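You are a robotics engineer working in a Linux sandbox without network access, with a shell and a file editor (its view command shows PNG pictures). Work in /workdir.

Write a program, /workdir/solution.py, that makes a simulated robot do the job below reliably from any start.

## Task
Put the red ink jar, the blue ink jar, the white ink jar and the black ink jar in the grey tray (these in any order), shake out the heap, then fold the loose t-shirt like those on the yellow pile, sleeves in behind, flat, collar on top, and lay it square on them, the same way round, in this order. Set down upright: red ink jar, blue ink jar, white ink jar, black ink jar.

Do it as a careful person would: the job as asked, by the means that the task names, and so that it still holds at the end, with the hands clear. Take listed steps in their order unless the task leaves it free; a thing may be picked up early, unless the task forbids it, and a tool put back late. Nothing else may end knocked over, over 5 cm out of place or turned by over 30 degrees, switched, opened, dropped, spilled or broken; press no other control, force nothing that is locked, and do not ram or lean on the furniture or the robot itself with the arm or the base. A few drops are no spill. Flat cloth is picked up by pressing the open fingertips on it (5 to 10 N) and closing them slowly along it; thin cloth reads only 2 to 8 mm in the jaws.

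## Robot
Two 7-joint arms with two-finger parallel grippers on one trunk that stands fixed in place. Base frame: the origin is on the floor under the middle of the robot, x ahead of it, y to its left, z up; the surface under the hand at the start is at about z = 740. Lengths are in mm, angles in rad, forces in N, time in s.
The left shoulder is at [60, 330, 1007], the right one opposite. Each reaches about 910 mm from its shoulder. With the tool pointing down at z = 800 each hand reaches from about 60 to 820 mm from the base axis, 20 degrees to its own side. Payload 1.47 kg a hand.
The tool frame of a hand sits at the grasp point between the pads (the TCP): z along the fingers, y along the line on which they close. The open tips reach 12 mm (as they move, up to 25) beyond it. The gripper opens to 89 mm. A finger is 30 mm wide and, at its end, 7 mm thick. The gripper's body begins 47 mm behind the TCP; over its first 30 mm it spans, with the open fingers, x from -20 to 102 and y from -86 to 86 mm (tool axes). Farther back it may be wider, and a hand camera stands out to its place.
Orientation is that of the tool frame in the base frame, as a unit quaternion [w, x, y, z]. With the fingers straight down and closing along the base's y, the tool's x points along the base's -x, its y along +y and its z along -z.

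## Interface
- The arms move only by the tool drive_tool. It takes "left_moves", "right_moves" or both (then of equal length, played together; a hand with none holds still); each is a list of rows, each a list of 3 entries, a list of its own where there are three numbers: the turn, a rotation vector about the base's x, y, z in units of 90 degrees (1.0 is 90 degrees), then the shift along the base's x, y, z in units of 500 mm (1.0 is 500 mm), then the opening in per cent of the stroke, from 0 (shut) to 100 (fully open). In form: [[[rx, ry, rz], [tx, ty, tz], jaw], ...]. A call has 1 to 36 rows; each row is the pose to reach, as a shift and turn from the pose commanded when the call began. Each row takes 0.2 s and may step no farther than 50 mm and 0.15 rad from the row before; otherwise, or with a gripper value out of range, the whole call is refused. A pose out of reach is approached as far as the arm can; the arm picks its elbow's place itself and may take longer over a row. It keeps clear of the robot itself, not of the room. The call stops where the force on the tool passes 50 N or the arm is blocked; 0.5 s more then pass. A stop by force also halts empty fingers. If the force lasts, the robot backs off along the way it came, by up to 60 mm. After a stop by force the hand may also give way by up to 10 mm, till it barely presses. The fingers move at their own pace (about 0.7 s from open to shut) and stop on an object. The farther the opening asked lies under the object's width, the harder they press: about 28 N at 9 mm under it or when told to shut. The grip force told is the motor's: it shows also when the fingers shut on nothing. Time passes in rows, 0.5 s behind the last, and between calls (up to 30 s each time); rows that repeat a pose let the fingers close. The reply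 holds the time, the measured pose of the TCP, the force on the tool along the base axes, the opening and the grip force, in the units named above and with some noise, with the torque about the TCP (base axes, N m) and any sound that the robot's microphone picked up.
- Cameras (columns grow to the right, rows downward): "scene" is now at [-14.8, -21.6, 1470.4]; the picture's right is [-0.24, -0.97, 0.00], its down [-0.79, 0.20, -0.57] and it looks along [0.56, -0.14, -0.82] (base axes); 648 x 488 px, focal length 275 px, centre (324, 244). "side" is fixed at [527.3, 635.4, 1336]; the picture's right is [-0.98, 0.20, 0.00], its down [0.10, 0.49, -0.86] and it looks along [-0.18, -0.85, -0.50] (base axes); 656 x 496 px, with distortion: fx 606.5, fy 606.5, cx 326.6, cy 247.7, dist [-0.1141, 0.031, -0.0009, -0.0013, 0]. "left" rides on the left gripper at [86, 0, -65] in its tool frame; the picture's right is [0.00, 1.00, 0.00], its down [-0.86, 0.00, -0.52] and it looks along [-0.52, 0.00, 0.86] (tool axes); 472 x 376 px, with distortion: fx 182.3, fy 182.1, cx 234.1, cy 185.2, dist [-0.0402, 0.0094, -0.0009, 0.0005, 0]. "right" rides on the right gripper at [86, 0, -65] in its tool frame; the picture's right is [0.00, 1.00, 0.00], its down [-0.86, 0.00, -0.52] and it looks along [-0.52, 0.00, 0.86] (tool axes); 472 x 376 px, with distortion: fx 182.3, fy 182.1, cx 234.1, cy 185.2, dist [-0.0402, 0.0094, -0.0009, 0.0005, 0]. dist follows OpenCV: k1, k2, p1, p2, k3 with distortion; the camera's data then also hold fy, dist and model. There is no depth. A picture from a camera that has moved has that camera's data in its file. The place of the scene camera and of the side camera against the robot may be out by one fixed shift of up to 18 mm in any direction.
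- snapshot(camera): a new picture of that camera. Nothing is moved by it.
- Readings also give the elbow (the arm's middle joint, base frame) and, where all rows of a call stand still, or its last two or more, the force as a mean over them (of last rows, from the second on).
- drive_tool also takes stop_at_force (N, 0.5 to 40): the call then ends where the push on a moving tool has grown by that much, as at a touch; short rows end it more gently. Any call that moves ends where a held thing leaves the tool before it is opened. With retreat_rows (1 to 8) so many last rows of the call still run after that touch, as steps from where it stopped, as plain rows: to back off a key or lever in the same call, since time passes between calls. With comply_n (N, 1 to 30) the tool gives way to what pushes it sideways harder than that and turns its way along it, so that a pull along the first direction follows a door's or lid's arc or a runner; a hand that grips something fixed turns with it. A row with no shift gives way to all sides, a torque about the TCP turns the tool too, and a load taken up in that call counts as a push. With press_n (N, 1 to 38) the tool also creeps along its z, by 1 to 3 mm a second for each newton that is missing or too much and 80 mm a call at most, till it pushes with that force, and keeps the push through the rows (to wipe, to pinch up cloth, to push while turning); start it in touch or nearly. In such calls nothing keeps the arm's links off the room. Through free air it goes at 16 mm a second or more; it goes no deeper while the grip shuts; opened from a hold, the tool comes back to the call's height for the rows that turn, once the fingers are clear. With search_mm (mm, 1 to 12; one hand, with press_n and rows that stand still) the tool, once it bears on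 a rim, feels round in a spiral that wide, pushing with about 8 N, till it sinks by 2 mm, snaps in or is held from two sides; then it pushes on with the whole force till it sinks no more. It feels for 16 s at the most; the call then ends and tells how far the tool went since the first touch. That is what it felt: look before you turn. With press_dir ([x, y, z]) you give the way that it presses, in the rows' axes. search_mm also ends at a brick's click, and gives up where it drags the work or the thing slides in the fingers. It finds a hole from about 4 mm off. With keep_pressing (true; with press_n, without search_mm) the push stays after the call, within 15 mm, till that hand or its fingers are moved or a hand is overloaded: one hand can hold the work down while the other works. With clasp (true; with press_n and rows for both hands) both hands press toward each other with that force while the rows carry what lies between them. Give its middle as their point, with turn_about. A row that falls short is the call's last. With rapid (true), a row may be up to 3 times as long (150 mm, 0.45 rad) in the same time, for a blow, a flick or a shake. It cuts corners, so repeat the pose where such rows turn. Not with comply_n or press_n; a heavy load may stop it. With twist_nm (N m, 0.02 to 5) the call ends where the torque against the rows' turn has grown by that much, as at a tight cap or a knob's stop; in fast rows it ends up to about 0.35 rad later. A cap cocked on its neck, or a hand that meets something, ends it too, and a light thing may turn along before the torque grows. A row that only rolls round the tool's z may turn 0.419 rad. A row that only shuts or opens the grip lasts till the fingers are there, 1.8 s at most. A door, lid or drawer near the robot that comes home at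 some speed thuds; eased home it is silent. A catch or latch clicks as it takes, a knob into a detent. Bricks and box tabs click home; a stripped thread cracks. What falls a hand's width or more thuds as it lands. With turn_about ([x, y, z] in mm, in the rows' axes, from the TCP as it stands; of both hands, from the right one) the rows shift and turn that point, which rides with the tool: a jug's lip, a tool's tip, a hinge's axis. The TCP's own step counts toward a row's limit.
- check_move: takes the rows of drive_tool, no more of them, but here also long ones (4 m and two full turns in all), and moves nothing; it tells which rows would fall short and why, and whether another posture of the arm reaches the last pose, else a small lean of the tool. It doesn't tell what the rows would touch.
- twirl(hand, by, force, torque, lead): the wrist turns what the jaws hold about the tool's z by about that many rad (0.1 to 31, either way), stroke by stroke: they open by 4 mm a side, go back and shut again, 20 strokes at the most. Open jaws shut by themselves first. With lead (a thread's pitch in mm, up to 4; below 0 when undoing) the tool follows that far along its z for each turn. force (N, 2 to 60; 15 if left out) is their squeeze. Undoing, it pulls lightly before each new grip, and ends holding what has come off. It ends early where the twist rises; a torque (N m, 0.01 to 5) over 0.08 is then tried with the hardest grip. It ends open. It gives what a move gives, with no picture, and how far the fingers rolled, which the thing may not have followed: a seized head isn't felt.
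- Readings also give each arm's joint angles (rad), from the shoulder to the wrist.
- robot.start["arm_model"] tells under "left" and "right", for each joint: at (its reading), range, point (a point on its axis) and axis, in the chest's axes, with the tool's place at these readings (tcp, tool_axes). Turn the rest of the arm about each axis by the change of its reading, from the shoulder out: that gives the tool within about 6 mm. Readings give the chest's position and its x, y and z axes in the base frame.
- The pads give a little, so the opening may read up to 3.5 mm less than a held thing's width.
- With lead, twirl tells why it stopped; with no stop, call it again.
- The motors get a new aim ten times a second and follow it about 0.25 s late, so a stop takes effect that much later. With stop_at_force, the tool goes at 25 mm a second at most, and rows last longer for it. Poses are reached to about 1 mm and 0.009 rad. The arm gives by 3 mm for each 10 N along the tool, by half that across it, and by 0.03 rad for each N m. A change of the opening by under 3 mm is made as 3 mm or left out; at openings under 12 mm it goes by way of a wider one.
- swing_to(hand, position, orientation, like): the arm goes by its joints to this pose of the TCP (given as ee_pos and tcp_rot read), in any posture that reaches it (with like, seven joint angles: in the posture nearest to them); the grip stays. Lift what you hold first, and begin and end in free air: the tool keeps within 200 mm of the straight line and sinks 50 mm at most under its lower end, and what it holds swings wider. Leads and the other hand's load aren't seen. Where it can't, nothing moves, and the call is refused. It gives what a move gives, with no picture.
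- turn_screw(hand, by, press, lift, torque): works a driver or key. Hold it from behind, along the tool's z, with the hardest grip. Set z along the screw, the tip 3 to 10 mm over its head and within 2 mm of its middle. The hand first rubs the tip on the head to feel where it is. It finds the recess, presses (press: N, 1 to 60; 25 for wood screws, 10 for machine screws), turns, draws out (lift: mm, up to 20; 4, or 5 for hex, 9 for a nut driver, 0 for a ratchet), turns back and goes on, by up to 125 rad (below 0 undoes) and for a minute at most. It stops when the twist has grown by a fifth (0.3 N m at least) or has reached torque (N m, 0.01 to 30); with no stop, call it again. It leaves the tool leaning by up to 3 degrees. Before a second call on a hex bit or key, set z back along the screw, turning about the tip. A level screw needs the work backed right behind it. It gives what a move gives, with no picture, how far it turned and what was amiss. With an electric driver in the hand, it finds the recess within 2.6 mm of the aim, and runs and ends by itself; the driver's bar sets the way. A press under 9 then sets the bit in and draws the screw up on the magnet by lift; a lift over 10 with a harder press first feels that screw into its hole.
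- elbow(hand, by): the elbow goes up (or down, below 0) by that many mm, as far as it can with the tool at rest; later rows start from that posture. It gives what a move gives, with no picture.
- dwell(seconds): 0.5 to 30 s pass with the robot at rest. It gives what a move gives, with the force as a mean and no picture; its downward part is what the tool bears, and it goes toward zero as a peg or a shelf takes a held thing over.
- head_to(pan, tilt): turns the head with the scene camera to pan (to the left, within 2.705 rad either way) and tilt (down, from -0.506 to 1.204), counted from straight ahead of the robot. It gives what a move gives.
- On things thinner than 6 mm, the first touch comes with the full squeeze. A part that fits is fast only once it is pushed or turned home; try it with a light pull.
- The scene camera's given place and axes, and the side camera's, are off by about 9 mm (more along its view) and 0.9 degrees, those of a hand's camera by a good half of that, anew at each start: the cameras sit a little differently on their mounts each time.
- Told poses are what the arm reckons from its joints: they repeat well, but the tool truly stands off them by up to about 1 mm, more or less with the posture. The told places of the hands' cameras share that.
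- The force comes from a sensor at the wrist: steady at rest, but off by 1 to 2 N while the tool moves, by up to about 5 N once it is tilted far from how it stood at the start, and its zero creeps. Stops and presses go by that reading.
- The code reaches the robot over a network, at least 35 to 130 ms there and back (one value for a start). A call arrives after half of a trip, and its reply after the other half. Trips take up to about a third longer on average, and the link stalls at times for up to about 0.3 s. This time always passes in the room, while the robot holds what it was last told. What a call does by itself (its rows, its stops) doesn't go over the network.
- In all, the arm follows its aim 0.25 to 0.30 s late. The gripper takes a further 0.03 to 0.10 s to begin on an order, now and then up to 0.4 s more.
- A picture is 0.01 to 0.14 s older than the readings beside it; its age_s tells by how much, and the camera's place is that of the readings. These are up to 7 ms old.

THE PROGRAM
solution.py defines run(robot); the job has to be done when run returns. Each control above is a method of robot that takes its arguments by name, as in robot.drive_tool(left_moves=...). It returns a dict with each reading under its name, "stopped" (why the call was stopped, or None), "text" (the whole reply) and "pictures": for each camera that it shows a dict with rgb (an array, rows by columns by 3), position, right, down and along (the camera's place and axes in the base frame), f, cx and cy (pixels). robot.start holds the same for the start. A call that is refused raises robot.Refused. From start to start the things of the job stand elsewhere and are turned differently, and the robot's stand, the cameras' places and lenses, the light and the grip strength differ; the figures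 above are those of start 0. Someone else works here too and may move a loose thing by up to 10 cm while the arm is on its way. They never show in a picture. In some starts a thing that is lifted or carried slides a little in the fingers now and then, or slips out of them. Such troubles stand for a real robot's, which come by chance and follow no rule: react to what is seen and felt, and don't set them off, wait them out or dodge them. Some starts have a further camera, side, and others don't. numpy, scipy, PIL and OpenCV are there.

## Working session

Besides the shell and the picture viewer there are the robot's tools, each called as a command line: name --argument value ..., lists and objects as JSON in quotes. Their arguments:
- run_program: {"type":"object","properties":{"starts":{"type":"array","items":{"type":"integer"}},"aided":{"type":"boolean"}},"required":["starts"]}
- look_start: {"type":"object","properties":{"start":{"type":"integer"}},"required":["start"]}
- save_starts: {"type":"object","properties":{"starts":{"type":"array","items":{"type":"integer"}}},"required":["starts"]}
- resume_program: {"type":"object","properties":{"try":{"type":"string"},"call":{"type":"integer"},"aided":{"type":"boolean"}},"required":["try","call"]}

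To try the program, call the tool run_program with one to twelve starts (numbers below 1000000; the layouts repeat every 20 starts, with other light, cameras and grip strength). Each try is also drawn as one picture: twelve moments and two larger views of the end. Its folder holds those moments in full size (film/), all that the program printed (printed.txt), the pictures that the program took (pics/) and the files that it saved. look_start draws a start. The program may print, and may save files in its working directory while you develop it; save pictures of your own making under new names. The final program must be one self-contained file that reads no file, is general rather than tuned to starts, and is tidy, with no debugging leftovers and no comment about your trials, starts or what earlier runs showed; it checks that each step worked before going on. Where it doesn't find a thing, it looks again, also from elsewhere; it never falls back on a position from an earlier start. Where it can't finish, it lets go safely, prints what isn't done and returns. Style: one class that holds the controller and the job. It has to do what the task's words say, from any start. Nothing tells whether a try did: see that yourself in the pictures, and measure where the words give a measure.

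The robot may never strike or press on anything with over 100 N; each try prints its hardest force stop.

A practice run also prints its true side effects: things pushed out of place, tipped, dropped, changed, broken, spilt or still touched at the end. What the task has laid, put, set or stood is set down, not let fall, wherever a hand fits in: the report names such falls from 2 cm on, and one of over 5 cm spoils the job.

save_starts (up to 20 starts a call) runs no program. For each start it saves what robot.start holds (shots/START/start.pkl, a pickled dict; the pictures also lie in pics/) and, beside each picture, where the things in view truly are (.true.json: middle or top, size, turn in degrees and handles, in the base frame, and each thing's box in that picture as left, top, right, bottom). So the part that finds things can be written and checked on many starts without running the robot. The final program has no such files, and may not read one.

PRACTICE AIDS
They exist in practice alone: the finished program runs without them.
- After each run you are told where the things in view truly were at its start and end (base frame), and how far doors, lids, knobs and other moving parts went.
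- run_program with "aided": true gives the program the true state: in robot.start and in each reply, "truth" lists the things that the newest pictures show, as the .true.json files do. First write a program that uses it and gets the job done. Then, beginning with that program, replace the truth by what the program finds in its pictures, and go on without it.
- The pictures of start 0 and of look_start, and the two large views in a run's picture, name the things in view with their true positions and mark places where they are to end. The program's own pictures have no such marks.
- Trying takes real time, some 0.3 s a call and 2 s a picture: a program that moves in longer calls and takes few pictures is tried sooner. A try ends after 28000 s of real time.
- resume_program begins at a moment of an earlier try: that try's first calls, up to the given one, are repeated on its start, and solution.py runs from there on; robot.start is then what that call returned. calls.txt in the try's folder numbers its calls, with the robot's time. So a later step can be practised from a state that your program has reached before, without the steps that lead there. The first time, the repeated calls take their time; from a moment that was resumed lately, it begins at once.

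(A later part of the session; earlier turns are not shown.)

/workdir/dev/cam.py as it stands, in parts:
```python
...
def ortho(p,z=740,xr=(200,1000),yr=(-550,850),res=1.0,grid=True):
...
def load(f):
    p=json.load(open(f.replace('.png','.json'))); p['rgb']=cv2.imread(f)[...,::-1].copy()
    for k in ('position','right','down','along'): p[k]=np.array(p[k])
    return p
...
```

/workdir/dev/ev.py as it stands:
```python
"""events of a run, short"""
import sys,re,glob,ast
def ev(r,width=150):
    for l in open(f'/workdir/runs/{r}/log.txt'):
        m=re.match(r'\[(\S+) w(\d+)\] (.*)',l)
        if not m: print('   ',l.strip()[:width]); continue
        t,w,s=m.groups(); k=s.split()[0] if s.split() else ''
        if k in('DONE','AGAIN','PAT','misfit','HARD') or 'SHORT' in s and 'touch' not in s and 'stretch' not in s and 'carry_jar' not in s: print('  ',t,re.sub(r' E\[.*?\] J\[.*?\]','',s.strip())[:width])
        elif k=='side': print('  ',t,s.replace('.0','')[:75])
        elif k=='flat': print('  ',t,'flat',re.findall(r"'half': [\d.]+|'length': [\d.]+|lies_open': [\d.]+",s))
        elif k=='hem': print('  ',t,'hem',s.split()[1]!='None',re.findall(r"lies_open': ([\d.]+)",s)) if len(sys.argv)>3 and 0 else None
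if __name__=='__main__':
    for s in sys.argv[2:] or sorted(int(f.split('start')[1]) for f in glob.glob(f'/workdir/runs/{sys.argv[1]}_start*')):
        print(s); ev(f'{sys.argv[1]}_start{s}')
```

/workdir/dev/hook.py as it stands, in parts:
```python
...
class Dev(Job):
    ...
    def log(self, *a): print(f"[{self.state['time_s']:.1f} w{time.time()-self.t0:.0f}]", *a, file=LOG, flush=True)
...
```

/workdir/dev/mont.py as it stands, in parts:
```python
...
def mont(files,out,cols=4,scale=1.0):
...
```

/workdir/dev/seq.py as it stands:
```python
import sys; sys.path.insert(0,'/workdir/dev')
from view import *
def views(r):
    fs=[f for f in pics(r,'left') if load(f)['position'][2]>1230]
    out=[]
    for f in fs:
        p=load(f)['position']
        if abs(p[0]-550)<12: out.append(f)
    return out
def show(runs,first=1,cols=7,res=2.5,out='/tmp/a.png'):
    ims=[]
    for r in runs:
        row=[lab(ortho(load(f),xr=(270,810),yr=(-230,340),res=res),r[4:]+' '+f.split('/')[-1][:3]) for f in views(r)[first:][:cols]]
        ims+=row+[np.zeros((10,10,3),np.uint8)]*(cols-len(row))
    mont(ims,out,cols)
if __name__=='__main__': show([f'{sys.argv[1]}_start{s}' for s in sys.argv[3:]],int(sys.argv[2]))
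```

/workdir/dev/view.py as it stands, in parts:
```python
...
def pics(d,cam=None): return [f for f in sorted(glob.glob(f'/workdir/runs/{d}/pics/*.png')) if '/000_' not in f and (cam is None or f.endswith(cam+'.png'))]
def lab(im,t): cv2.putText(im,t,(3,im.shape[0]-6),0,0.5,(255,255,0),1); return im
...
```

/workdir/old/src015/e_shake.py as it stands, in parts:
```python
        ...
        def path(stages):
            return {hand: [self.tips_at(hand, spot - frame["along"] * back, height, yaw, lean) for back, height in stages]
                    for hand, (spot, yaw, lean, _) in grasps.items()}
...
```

View /tmp/b.png

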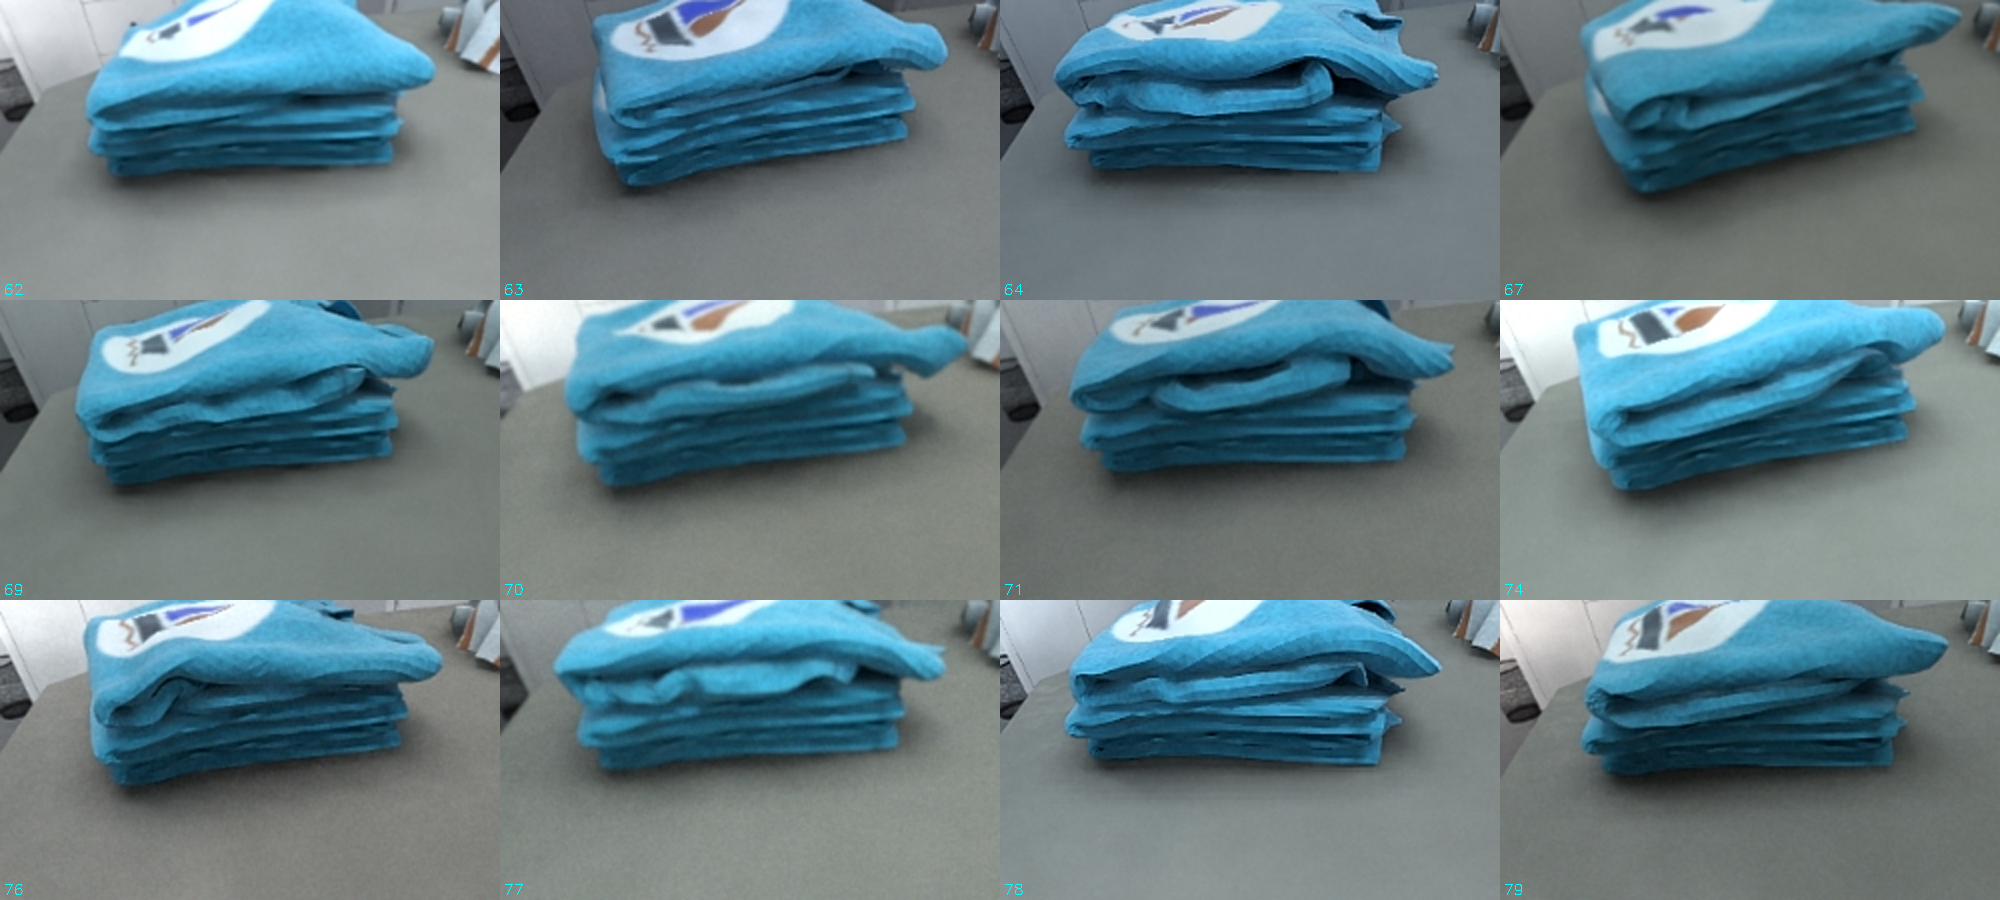

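View /tmp/a.png

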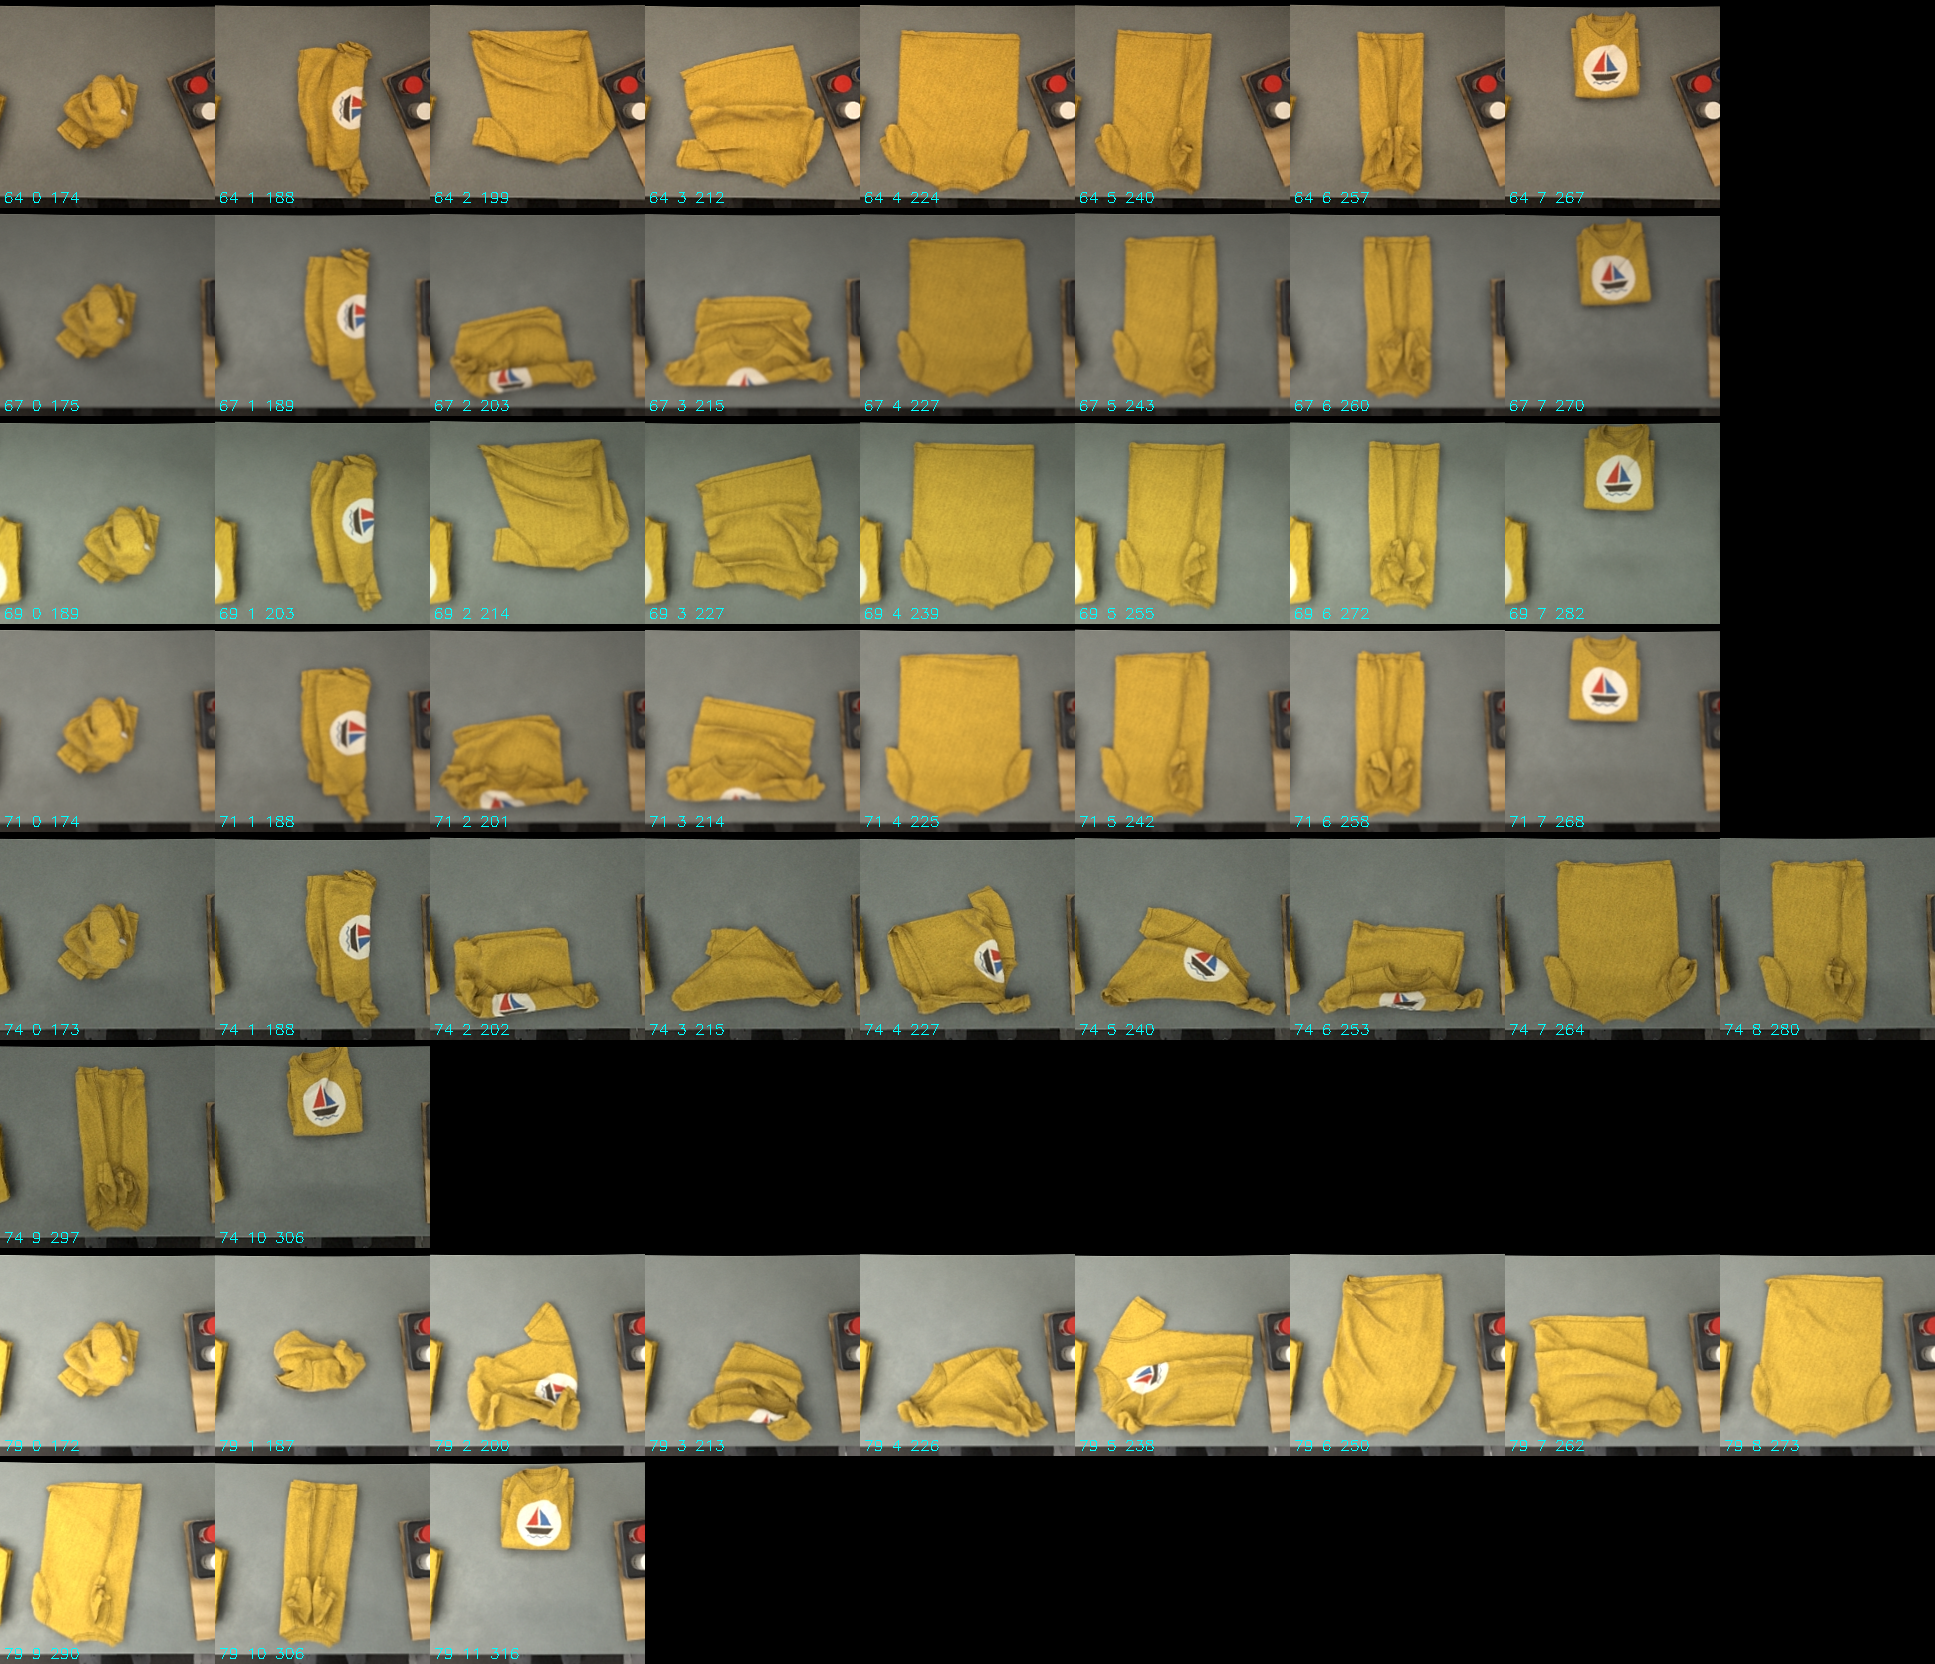

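```bash
cd /workdir && sed -n '/def spread_by_ends/,/def lay_out_by_hem/p' old/src015/e_shake.py; grep -h "\] laid" runs/016_start64/log.txt | cut -c1-1200; python - <<'E'
import re,ast,glob,numpy as np
for f in sorted(glob.glob('runs/01[56]_start*/log.txt')):
    T=open(f).read()
    m=re.search(r"\] pile .*?(\{'area.*?\}) (\{.*\})",T)
    p=ast.literal_eval(m.group(1)); t=ast.literal_eval(m.group(2)); a=np.array(p['ahead']); R=np.array([a,[-a[1],a[0]]])
    print(f[5:16],((np.array(t['centre'][:2])-p['centre'])@R.T).round(1),t.get('size'),round(t['yaw']+90-np.degrees(np.arctan2(a[1],a[0])),1), round(t['centre'][2]))
E
```

```text
    def spread_by_ends(self, ends, red_side=np.zeros(2)):
        """Stretch and shake the shirt between two of its ends and lay it on its face: along the lane if the head's
        camera sees it facing the robot, else across it, so that the hem can be taken with the other hands."""
        half = None if ends is None else self.stretch_by_ends(ends)
        if half is None:
            return False
        pieces = self.cloth_pieces(self.snapshot("scene"), self.table["left"] + 220, (520, self.lane), 170)
        facing = (bool(pieces) and self.print_side(pieces[0], [0, 1])) or red_side @ (ends[0] - ends[1])
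        self.log('  facing', facing, round(half))
        if facing >= 0:
            turn, first, last = 0, np.array([690, self.lane]), np.array([390, self.lane])
            stages = [self.holding(first, height, half) for height in (365, 365, 305, 365, 365)]
        else:
            turn, last = 90, np.array([510, max(self.lane - 110, -45)])
            first = last + [0, 130]
            stages = [self.holding((520, self.lane), height, half) for height in (365, 305, 365, 365)]
            stages += [self.holding(first, 330, half - 20, angle) for angle in (30, 60, 90, 90)]
        stages += [self.holding(first + (last - first) * part, 315 - 305 * part, half - 20 * max(part, turn > 0), turn)
                   for part in (0, 0.14, 0.28, 0.42, 0.56, 0.7, 0.83, 0.93, 1)]
        if not self.sweep(stages, 80):
            self.set_down()
            return False
        self.let_go({hand: SIDE[hand] * self.heading(turn + 90) for hand in HANDS}, back=0)
        return True

    def lay_out_by_hem(self, corners, outward, inset):
[412.6 w2749] laid {'area': 36528.8, 'centre': [501.4, 434.8], 'ahead': [0.985, -0.17], 'width': 172.8, 'length': 218.7} {'centre': [491.0, 439.0, 795.0], 'corners': [[383.0, 380.0, 803.0], [594.0, 339.0, 794.0], [617.0, 506.0, 793.0], [411.0, 533.0, 802.0]], 'top_z': 816.0, 'own_corners': [[578.0, 466.0, 787.0], [552.0, 392.0, 790.0], [496.0, 381.0, 791.0], [542.0, 479.0, 796.0]], 'lies_open': 0.27, 'neck': [608.0, 412.0, 779.0]} {'centre': [504.0, 433.0, 750.0], 'size': [189.0, 229.0, 21.0], 'yaw': -103.0, 'tilt': 0, 'foot_top_z': [738.0, 762.0]}
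015_start40 [13.   8.7] [189.0, 229.0, 21.0] -2.9 750
015_start41 [8.1 0.8] [189.0, 229.0, 21.0] -3.1 750
015_start42 [11.8  0.4] [189.0, 229.0, 21.0] -3.1 750
015_start44 [10.6 -1.6] [189.0, 229.0, 21.0] -3.3 750
015_start45 [10.1 -2. ] [189.0, 229.0, 21.0] -3.1 750
015_start46 [ 9.8 -3.3] [189.0, 229.0, 21.0] -2.9 750
015_start48 [8.9 3.2] [189.0, 229.0, 21.0] -2.9 750
015_start49 [13.9  3.4] [189.0, 229.0, 21.0] -2.8 750
015_start52 [11.4  3.8] [189.0, 229.0, 21.0] -3.3 750
015_start53 [10.9 -3.8] [189.0, 229.0, 21.0] -2.9 750
015_start55 [11.1  3.4] [189.0, 229.0, 21.0] -3.5 750
015_start59 [11.7 -2.3] [189.0, 229.0, 21.0] -2.8 750
016_start62 [10.6  1.2] [189.0, 229.0, 21.0] -3.1 750
016_start63 [14.4  8.5] [189.0, 229.0, 21.0] -3.4 750
016_start64 [10.  -1.2] [189.0, 229.0, 21.0] -3.3 750
016_start67 [12.7  7.2] [189.0, 229.0, 21.0] -3.5 750
016_start69 [12.8  4.2] [189.0, 229.0, 21.0] -3.1 750
016_start70 [12.7  7.9] [189.0, 229.0, 21.0] -3.1 750
016_start71 [11.7  0.9] [189.0, 229.0, 21.0] -2.5 750
016_start74 [13.7  8.6] [189.0, 229.0, 21.0] -3.1 750
016_start76 [13.5  8.5] [189.0, 229.0, 21.0] -2.5 750
016_start77 [10.   2.7] [189.0, 229.0, 21.0] -2.8 750
016_start78 [11.4 -1.5] [189.0, 229.0, 21.0] -2.9 750
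016_start79 [11.3 -1.6] [189.0, 229.0, 21.0] -3.1 750
```

```bash
cd /workdir && python - <<'E'
import sys; sys.path.insert(0,'dev')
from seq import *
ims=[]
for r in ['015_start44','015_start46','015_start49','015_start53','015_start59','016_start64','016_start67','016_start69','016_start71','016_start74','016_start70','016_start76','016_start62','015_start40','015_start41']:
    v=views(r); ims.append(lab(ortho(load(v[1]),xr=(270,830),yr=(-200,300),res=1.6,grid=False),r))
mont(ims,'/tmp/a.png',5)
E
sed -n '/def lay_out_by_hem/,$p' old/src015/e_shake.py | head -90
```

```text
    def lay_out_by_hem(self, corners, outward, inset):
        """Hang the shirt from the corners of its hem, shake it, and draw it out along the lane."""
        line = self.unit(corners[0] - corners[1])
        turn = (self.bearing(line) + 90) % 360 - 180
        grasps = {hand: self.edge_grasp(hand, corner - SIDE[hand] * line * inset, outward, (90 if turn > 25 else 270) + turn)
                  for hand, corner in zip(HANDS, corners)}
        if not self.take_edge(grasps, turn):
            return
        middle, half = np.mean(corners, 0), np.linalg.norm(corners[0] - corners[1]) / 2 - inset + 1
        lifted = self.sweep([self.holding(middle + ([540, self.lane] - middle) * part, 5 + 260 * part, half, turn * (1 - part))
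                             for part in (0.25, 0.5, 0.75, 1)], 90)
        self.raise_elbows()
        stations = [(400, 465), (400, 425), (400, 465), (400, 465), (377, 455), (353, 445), (330, 435), (330, 435),
                    (340, 417), (350, 400), (385, 372)]
        stations += [(420 + 270 * i / 7, 345 - 295 * i / 7) for i in range(8)] + [(712, 28), (733, 7)]
        if lifted and self.sweep([self.holding((x, self.lane), height, half, lean=10) for x, height in stations], 90):
            self.let_go(dict.fromkeys(HANDS, np.array([1.0, 0.0])))
        else:
            self.set_down()

    def top_grasps(self, shirt, frame, offset, bite, lean=0.0):
        """Grasps at the edge that has the collar, an offset to both sides of the middle."""
        grasps = {}
        for hand in HANDS:
            across = SIDE[hand] * offset
            ends = self.profile(shirt["outline"], frame["origin"], frame["across"], frame["along"], across - 10, across + 10)
            edge = self.place(frame, across, np.median(ends[2]))
            grasps[hand] = self.edge_grasp(hand, edge, frame["along"], 180 + 90 * SIDE[hand], bite, -lean * frame["along"])
        return grasps

    def free_sleeves(self, shirt, frame):
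        """Peel the shoulders off the table, so that the sleeves swing out from under them, and lay them back."""
        P = self.P
        grasps = self.top_grasps(shirt, frame, P.get('fu', 155), 22)
        self.travel()
        if not self.pinch(grasps, jaw=40):
            return
        lift, lag = P.get('fl', 200), P.get('lag', 0)
        up = [(lift * part, lift * part) for part in (0.25, 0.5, 0.75, 1)]
        shake = {0: [], 1: [(lift, lift - 45), (lift, lift)] * 2, 2: [(lift + 50, lift - 15), (lift - 15, lift), (lift + 50, lift - 15)]}[P.get('fj', 0)]
        down = [(lift * part + lag * np.sin(np.pi * part * 0.8), lift * part + 6 * (1 - part)) for part in np.arange(8, -1, -1) / 8]
        down[-2:] = [(down[-2][0] - 6, down[-2][1]), (-10, 3)]
        def path(stages):
            return {hand: [self.tips_at(hand, spot - frame["along"] * back, height, yaw, lean) for back, height in stages]
                    for hand, (spot, yaw, lean, _) in grasps.items()}
        if self.move(path(up + shake + down[:1] * 2), 75):
            if P.get('peek'): self.snapshot('scene')
            self.move(path(down[1:]))
        self.let_go(dict.fromkeys(HANDS, frame["along"]))

    def shake_out(self):
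        """Work the heap until the shirt lies open along the lane, face down, its collar near and its sleeves out.
        Returns the shirt and its frame, or None."""
        spreads = hangs = peels = 0
        for _ in range(16):
            shirt = self.look_at_shirt()
            if shirt is None:
                return None
            hem = self.find_hem(shirt)
            frame = self.flat_frame(shirt, hem) if hem and hangs and not self.shows_print(shirt) else None
            if frame and frame["along"][0] < -0.97 and abs(frame["origin"][1] - self.lane) < 25:
                sleeves = [self.reach_out(shirt, frame, side)[1].max() for side in (-1, 1)]
                self.log('  sleeves', peels, np.round(sleeves), self.brief(frame), self.tr())
                if min(sleeves) > 226 or peels == self.P.get('peels', 1):
                    return shirt, frame
                self.free_sleeves(shirt, frame)
                peels += 1
            elif hem is None or hangs == 3:
                spread = self.spread_by_ends(self.far_ends(shirt["outline"], across=spreads % 3 >= 1))
                spreads, hangs = spreads + (1 if spread else 0.5), 0
            else:
                left = self.unit(hem[0] - hem[1])
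                outward = self.left_of(left)
                corners = hem if self.print_side(shirt, left) > 0 else hem[::-1]
                if self.bearing(corners[0]) > self.bearing(corners[1]) - 3:
                    self.lay_out_by_hem(corners, outward, inset=(14, 45, 14)[hangs])
                    hangs += 1
                else:
                    top = shirt["outline"][(hem[0] - shirt["outline"]) @ outward > 120]
                    self.spread_by_ends(self.far_ends(top), corners[0] - corners[1])
                    hangs = 0
        return None
```

View /tmp/a.png

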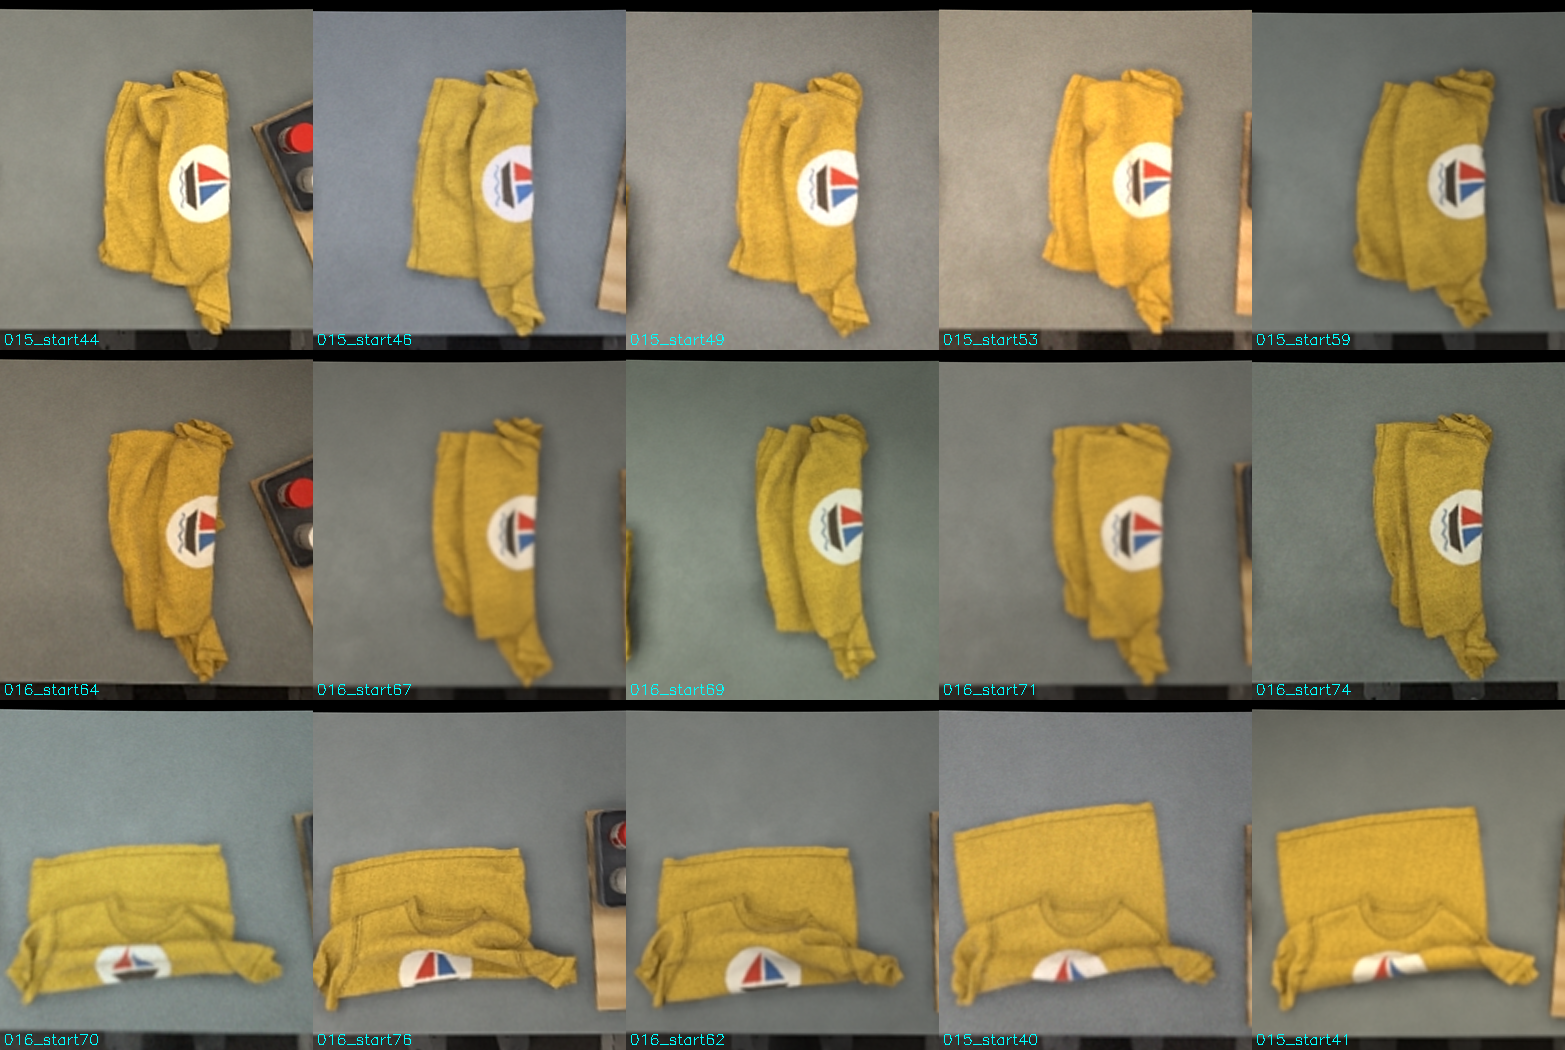

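```bash
cd /workdir && cat dev/view.py | head -40; python - <<'E'
import sys; sys.path.insert(0,'dev')
from seq import *
import re
ims=[]
for s in [64,67,69,70,76,74,79,78]:
    r=f'016_start{s}'; lane=float(re.findall(r'\] lane (\S+)',open(f'runs/{r}/log.txt').read())[0])
    for f in [f for f in pics(r,'scene') if not f.split('/')[-1].startswith('000')][:4 if s in (74,79,78) else 2]:
        p=load(f); Y,Z=np.meshgrid(np.arange(lane+300,lane-300,-2.),np.arange(1100,660,-2.))
        P=np.dstack([np.full_like(Y,520),Y,Z])-p['position']; d=P@np.array(p['along'])
        u=(P@np.array(p['right']))/d*p['f']+p['cx']; v=(P@np.array(p['down']))/d*p['f']+p['cy']
        im=cv2.remap(np.array(p['rgb']),u.astype(np.float32),v.astype(np.float32),cv2.INTER_LINEAR)
        for z in (740,840,940,1020): cv2.line(im,(0,(1100-z)//2),(300,(1100-z)//2),(255,0,0),1)
        ims.append(lab(im,f'{s} '+f.split('/')[-1][:3]))
mont(ims,'/tmp/a.png',7)
E
```

```text
import sys,glob,numpy as np,cv2
sys.path.insert(0,'/workdir/dev')
from cam import *; from mont import mont
def pics(d,cam=None): return [f for f in sorted(glob.glob(f'/workdir/runs/{d}/pics/*.png')) if '/000_' not in f and (cam is None or f.endswith(cam+'.png'))]
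def lab(im,t): cv2.putText(im,t,(3,im.shape[0]-6),0,0.5,(255,255,0),1); return im
def crop(f,x0,x1,y0,y1,s=1): return lab(cv2.resize(cv2.imread(f)[y0:y1,x0:x1],None,fx=s,fy=s,interpolation=cv2.INTER_CUBIC),f.split('runs/')[1].replace('pics/',''))
def orth(f,**k): return lab(ortho(load(f),**k),f.split('runs/')[1].replace('pics/',''))
```

View /tmp/a.png

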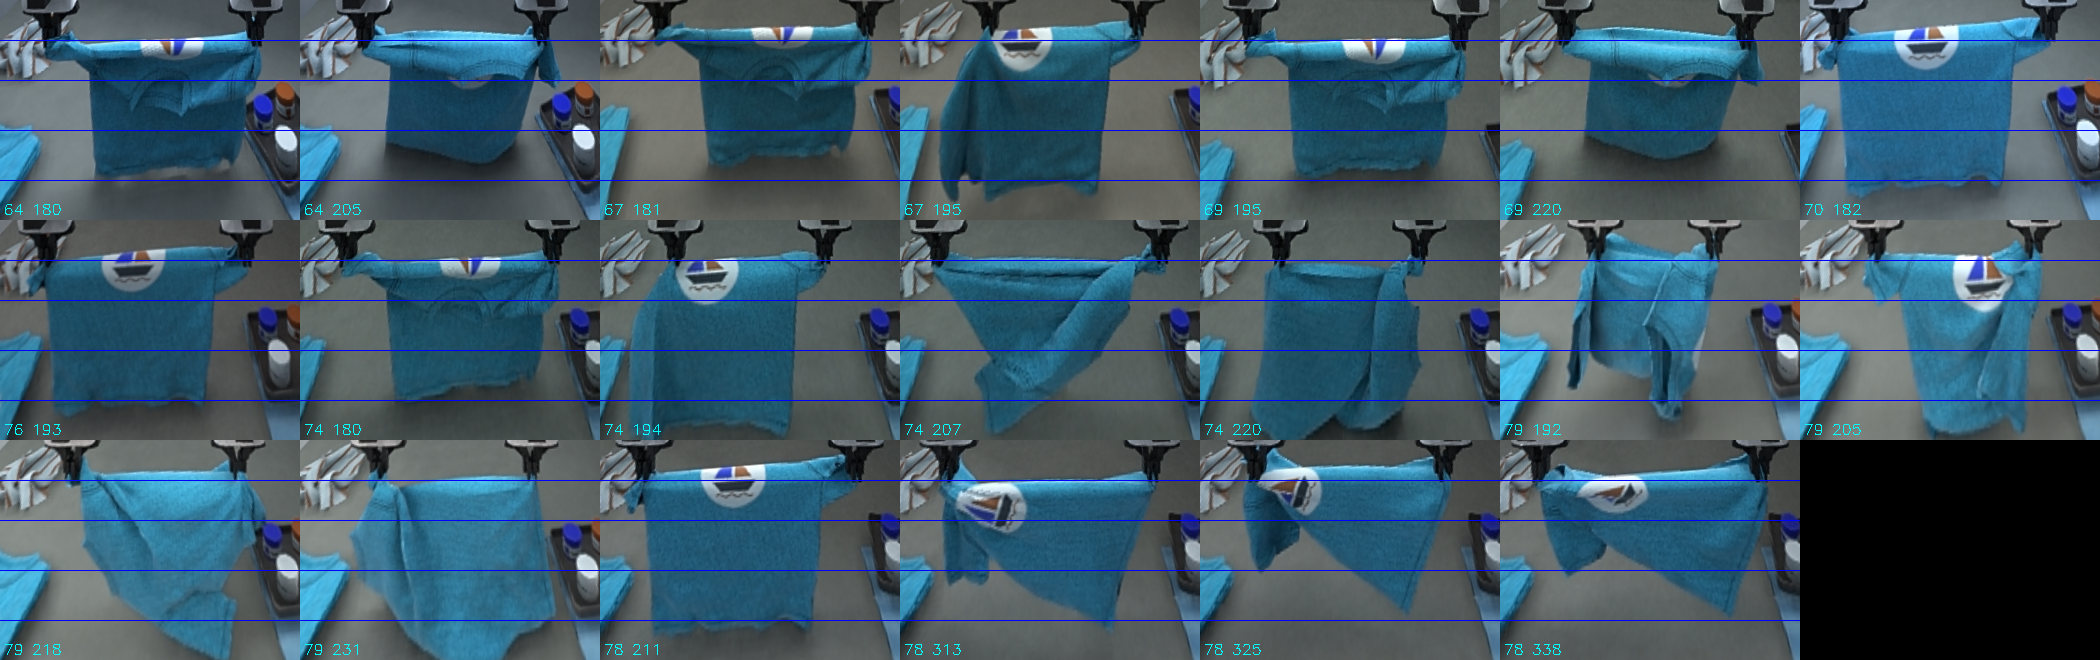

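```bash
cd /workdir && python - <<'E'
import sys; sys.path.insert(0,'dev')
from seq import *
ims=[]
for r in ['015_start44','015_start46','015_start49','015_start53','015_start59']:
    v=views(r); ims+=[lab(ortho(load(f),xr=(270,830),yr=(-230,350),res=2.4,grid=False),r[4:]+' '+f.split('/')[-1][:3]) for f in v[1:6]]
mont(ims,'/tmp/a.png',5)
E
for r in 015_start46 015_start53 016_start64; do echo $r; grep -h "facing\|\]   hem\|take_edge" runs/$r/log.txt | head -12 | sed 's/{.*//; s/ F\[[^]]*\]//g; s/ g[0-9.]* E\[[^]]*\]//g' | cut -c1-170; done
```

```text
015_start46
[197.7 w292]   hem None 
[199.5 w299]     pinch<take_edge ok | L [484, 175, 781, 210, 0, 0] o44.8 | R [592, -8, 780, 210, 0, 0] o45.1  
[201.3 w326]     pinch<take_edge ok | L [496, 155, 769, 210, 0, 0] o2.7 | R [581, 13, 770, 211, 0, 0] o3.5  
[210.3 w478]   facing -1.0 197
[226.7 w617]   hem [[702.0, 102.0], [408.0, 146.0]] 
[229.4 w629]     pinch<take_edge ok | L [699, -17, 784, 92, 1, -18] o45.1 | R [314, -38, 781, 92, 0, 0] o44.8  
[231.8 w668]     pinch<take_edge ok | L [677, -18, 773, 92, 1, -18] o4.9 | R [337, -36, 769, 92, 0, 0] o4.1  
[237.2 w769]   facing 1.0 194
[249.9 w857]   hem [[652.0, -18.0], [607.0, 293.0]] 
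[251.9 w863]     pinch<take_edge ok | L [608, 279, 779, 278, 0, 0] o36.5 | R [649, -4, 778, 278, 0, 0] o34.8  
[253.8 w893]     pinch<take_edge ok | L [593, 276, 767, 278, 0, 0] o2.7 | R [633, -6, 767, 278, 0, 0] o1.9  
[272.9 w1039]   hem [[746.0, -75.0], [748.0, 242.0]] 
015_start53
[198.7 w295]   hem None 
[200.4 w303]     pinch<take_edge ok | L [488, 177, 780, 210, 0, 0] o45.2 | R [592, -6, 777, 210, 0, 0] o45.2  
[202.8 w339]     pinch<take_edge ok | L [499, 157, 768, 210, 0, 0] o2.7 | R [583, 16, 769, 210, 0, 0] o4.9  
[211.9 w499]   facing -1.0 196
[227.6 w623]   hem [[702.0, 79.0], [414.0, 124.0]] 
[229.6 w628]     pinch<take_edge ok | L [695, -41, 789, 90, 0, -21] o45.2 | R [311, -52, 780, 90, 0, 0] o45.2  
[232.0 w669]     pinch<take_edge ok | L [671, -40, 772, 91, 0, -21] o6.1 | R [336, -52, 768, 90, 0, 0] o4.2  
[237.9 w782]   facing 1.0 189
[249.7 w890]   hem [[658.0, -13.0], [594.0, 292.0]] 
[252.5 w904]     pinch<take_edge ok | L [596, 277, 779, 282, 0, 0] o35.7 | R [656, 0, 778, 282, 0, 0] o36.1  
[254.3 w923]     pinch<take_edge ok | L [581, 273, 767, 282, 0, 0] o2.3 | R [638, -4, 766, 282, 0, 0] o3.0  
[273.1 w1075]   hem [[751.0, -86.0], [750.0, 221.0]] 
016_start64
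[204.9 w383]   hem None 
[206.8 w392]     pinch<take_edge ok | L [483, 171, 780, 212, 0, 0] o44.8 | R [594, -6, 779, 212, 0, 0] o44.8  
[209.2 w441]     pinch<take_edge ok | L [496, 152, 770, 213, 0, 0] o4.0 | R [584, 14, 770, 213, 0, 0] o4.4  
[218.3 w660]   facing -1.0 198
[234.9 w880]   hem [[696.0, 117.0], [390.0, 75.0]] 
[236.7 w889]     pinch<take_edge ok | L [682, 115, 778, 188, 0, 0] o35.6 | R [404, 77, 779, 188, 0, 0] o36.9  
[238.6 w921]     pinch<take_edge ok | L [685, 97, 767, 188, 0, 0] o3.2 | R [408, 62, 770, 188, 0, 0] o3.6  
[258.2 w1095]   hem [[751.0, -75.0], [746.0, 241.0]] 
[260.1 w1102]     pinch<take_edge ok | L [451, 214, 779, 185, 0, 0] o45.2 | R [484, -129, 780, 186, 0, 0] o44.8  
[262.4 w1150]     pinch<take_edge ok | L [455, 191, 769, 185, 0, 0] o3.6 | R [482, -107, 768, 186, 0, 0] o3.6  
[267.1 w1242]   facing 373.97405048884053 170
[281.2 w1359]   hem [[712.0, -47.0], [636.0, 249.0]] 
```

View /tmp/a.png

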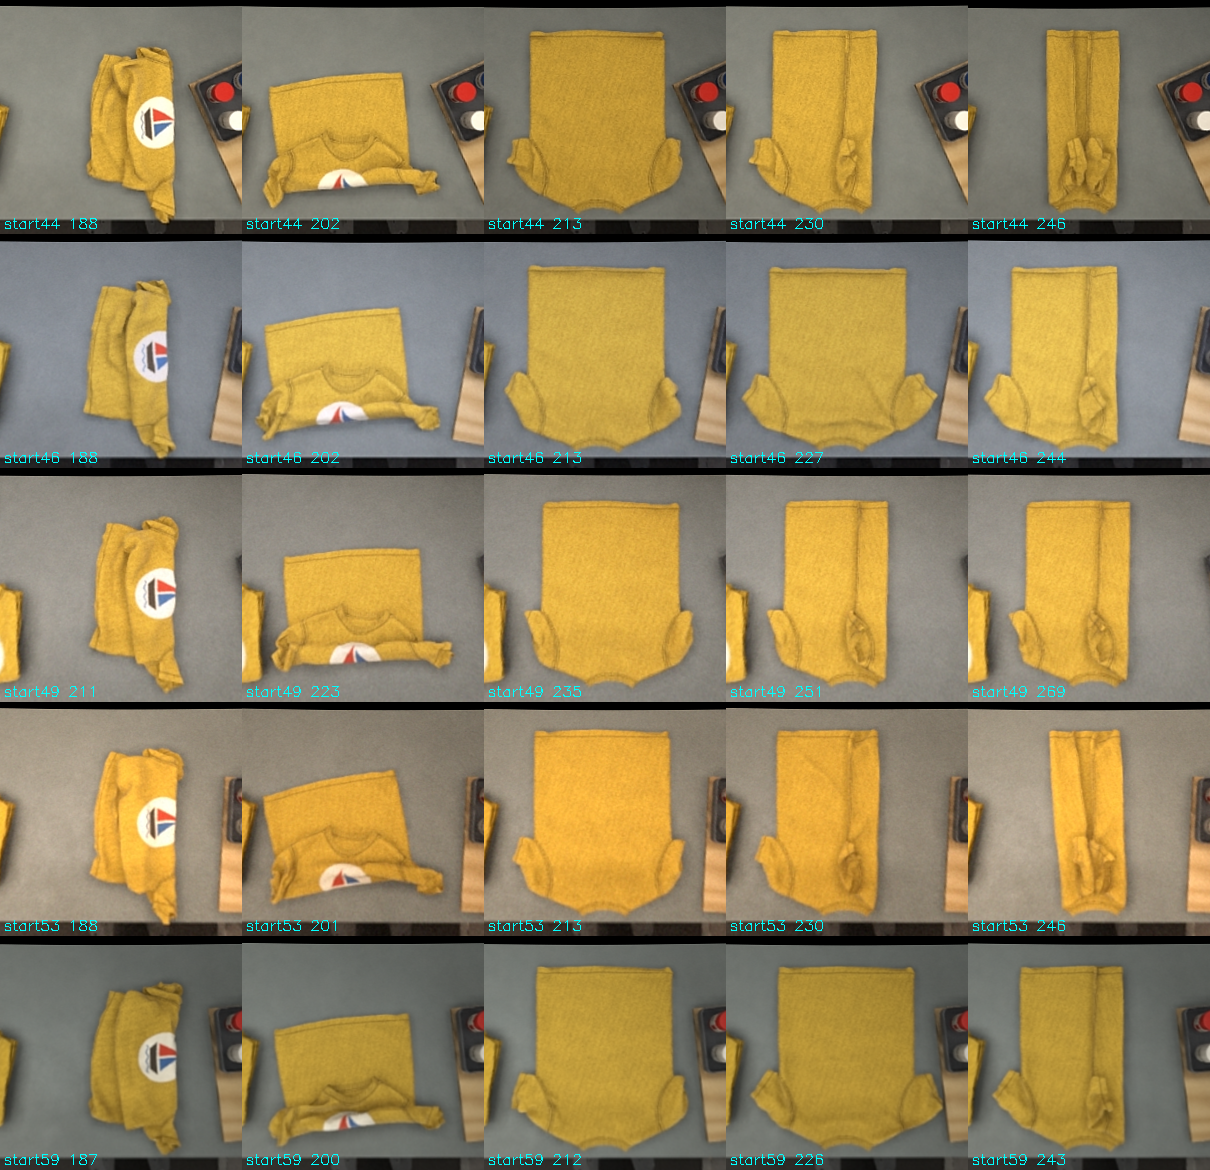

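```bash
cd /workdir && for s in 69 78 79; do echo $s; grep -h "SHORT" runs/016_start$s/log.txt | grep -v "touch<\|stretch_by\|carry_jar" | sed 's/ E\[[^]]*\] J\[[^]]*\]//g' | cut -c1-330; done; grep -h "pinch<take_edge\|stretch_by\|set_down" runs/016_start79/log.txt | head -8 | sed 's/ E\[[^]]*\]//g; s/ J\[[^]]*\]//g' | cut -c1-230; grep -n "force\|stop" runs/016_start69/calls.txt | grep -v stop_at | head -5 | cut -c1-200;  python dev/ev.py 016 69 | cut -c1-200
```

```text
69
78
[407.9 w2448]     travel<look_from SHORT | L [470, 341, 999, 180, 0, 0] F[0.1, 0.0, -0.1] o88.4 g0.1 want [470, 340, 999, 180, 0, 0] | R [478, 142, 768, 260, 6, 72] F[0.3, 1.3, 1.7] o88.7 g0.0 want [478, 143, 768, 260, 6, 72] stopped in row 4 (right hand): the force on the tool passed its limit at 50 N (the readings are from aft
79
[193.4 w359]     pinch<take_edge ok | L [486, 174, 781, 211, 0, 0] F[0.2, 0.1, 0.0] o45.6 g0.2 | R [596, -4, 782, 211, 0, 0] F[-0.1, -0.1, -0.6] o44.8 g0.0  
[195.8 w427]     pinch<take_edge ok | L [498, 155, 768, 211, 0, 0] F[-0.1, 0.5, 1.1] o3.2 g24.1 | R [584, 15, 771, 211, 0, 0] F[0.1, 0.3, 2.0] o6.9 g4.2  
[197.6 w478]     stretch_by_ends<spread_by_ends ok | L [519, 182, 1045, 180, 0, 0] F[0.0, -0.2, -0.3] o3.2 g23.8 | R [521, -39, 1046, 180, 0, 0] F[0.2, 0.2, -0.8] o6.4 g2.2  
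[204.9 w623]     stretch_by_ends<spread_by_ends SHORT | L [520, 275, 1044, 180, 0, 0] F[0.0, -0.1, -0.4] o3.2 g24.3 want [520, 288, 1044, 180, 0, 0] | R [521, -131, 1046, 180, 0, 0] F[0.1, -0.2, -0.6] o0.0 g17.8 want [520, -145, 1
[211.2 w772]     set_down<stretch_by_ends ok | L [541, 41, 791, 180, 0, 0] F[-0.4, 0.4, 3.5] o3.2 g23.4  
[212.8 w814]     let_go<set_down ok | L [540, 42, 855, 180, 0, 0] F[-0.1, 0.0, 0.2] o30.0 g0.0  
[218.3 w864]     pinch<take_edge ok | L [566, 168, 780, 167, 0, 0] F[0.7, 0.1, 1.1] o44.4 g0.1 | R [518, -37, 779, 167, 0, 0] F[0.3, 0.1, -0.9] o44.8 g0.1  
[220.7 w929]     pinch<take_edge ok | L [561, 145, 770, 167, 0, 0] F[0.6, 0.5, 3.5] o8.0 g8.3 | R [525, -15, 770, 167, 0, 0] F[-0.2, -0.9, 3.5] o4.3 g23.9  
69
    3.9380e+02 -2.9091e+02  4.0193e+02 -3.7005e+02  7.9640e+02] 2.6
    4.0344e+02  3.8905e+02  4.0222e+02  3.6280e+02  7.7607e+02] 2.11
   308.7 flat ["'half': 157.6", "'length': 430.0", "lies_open': 0.92"]
   334.2 side -1 True [89, 89, 87, 86, 86, 83, 80, 80, 78] {'half': 157.6, 'origin':
   359.8 side 1 True [89, 90, 89, 90, 88, 85, 83, 83, 80] {'half': 87.1, 'spread': 2
   384.4 misfit 4 176 220 2
   414.6 misfit 5 180 226 4
   414.6 DONE True
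```

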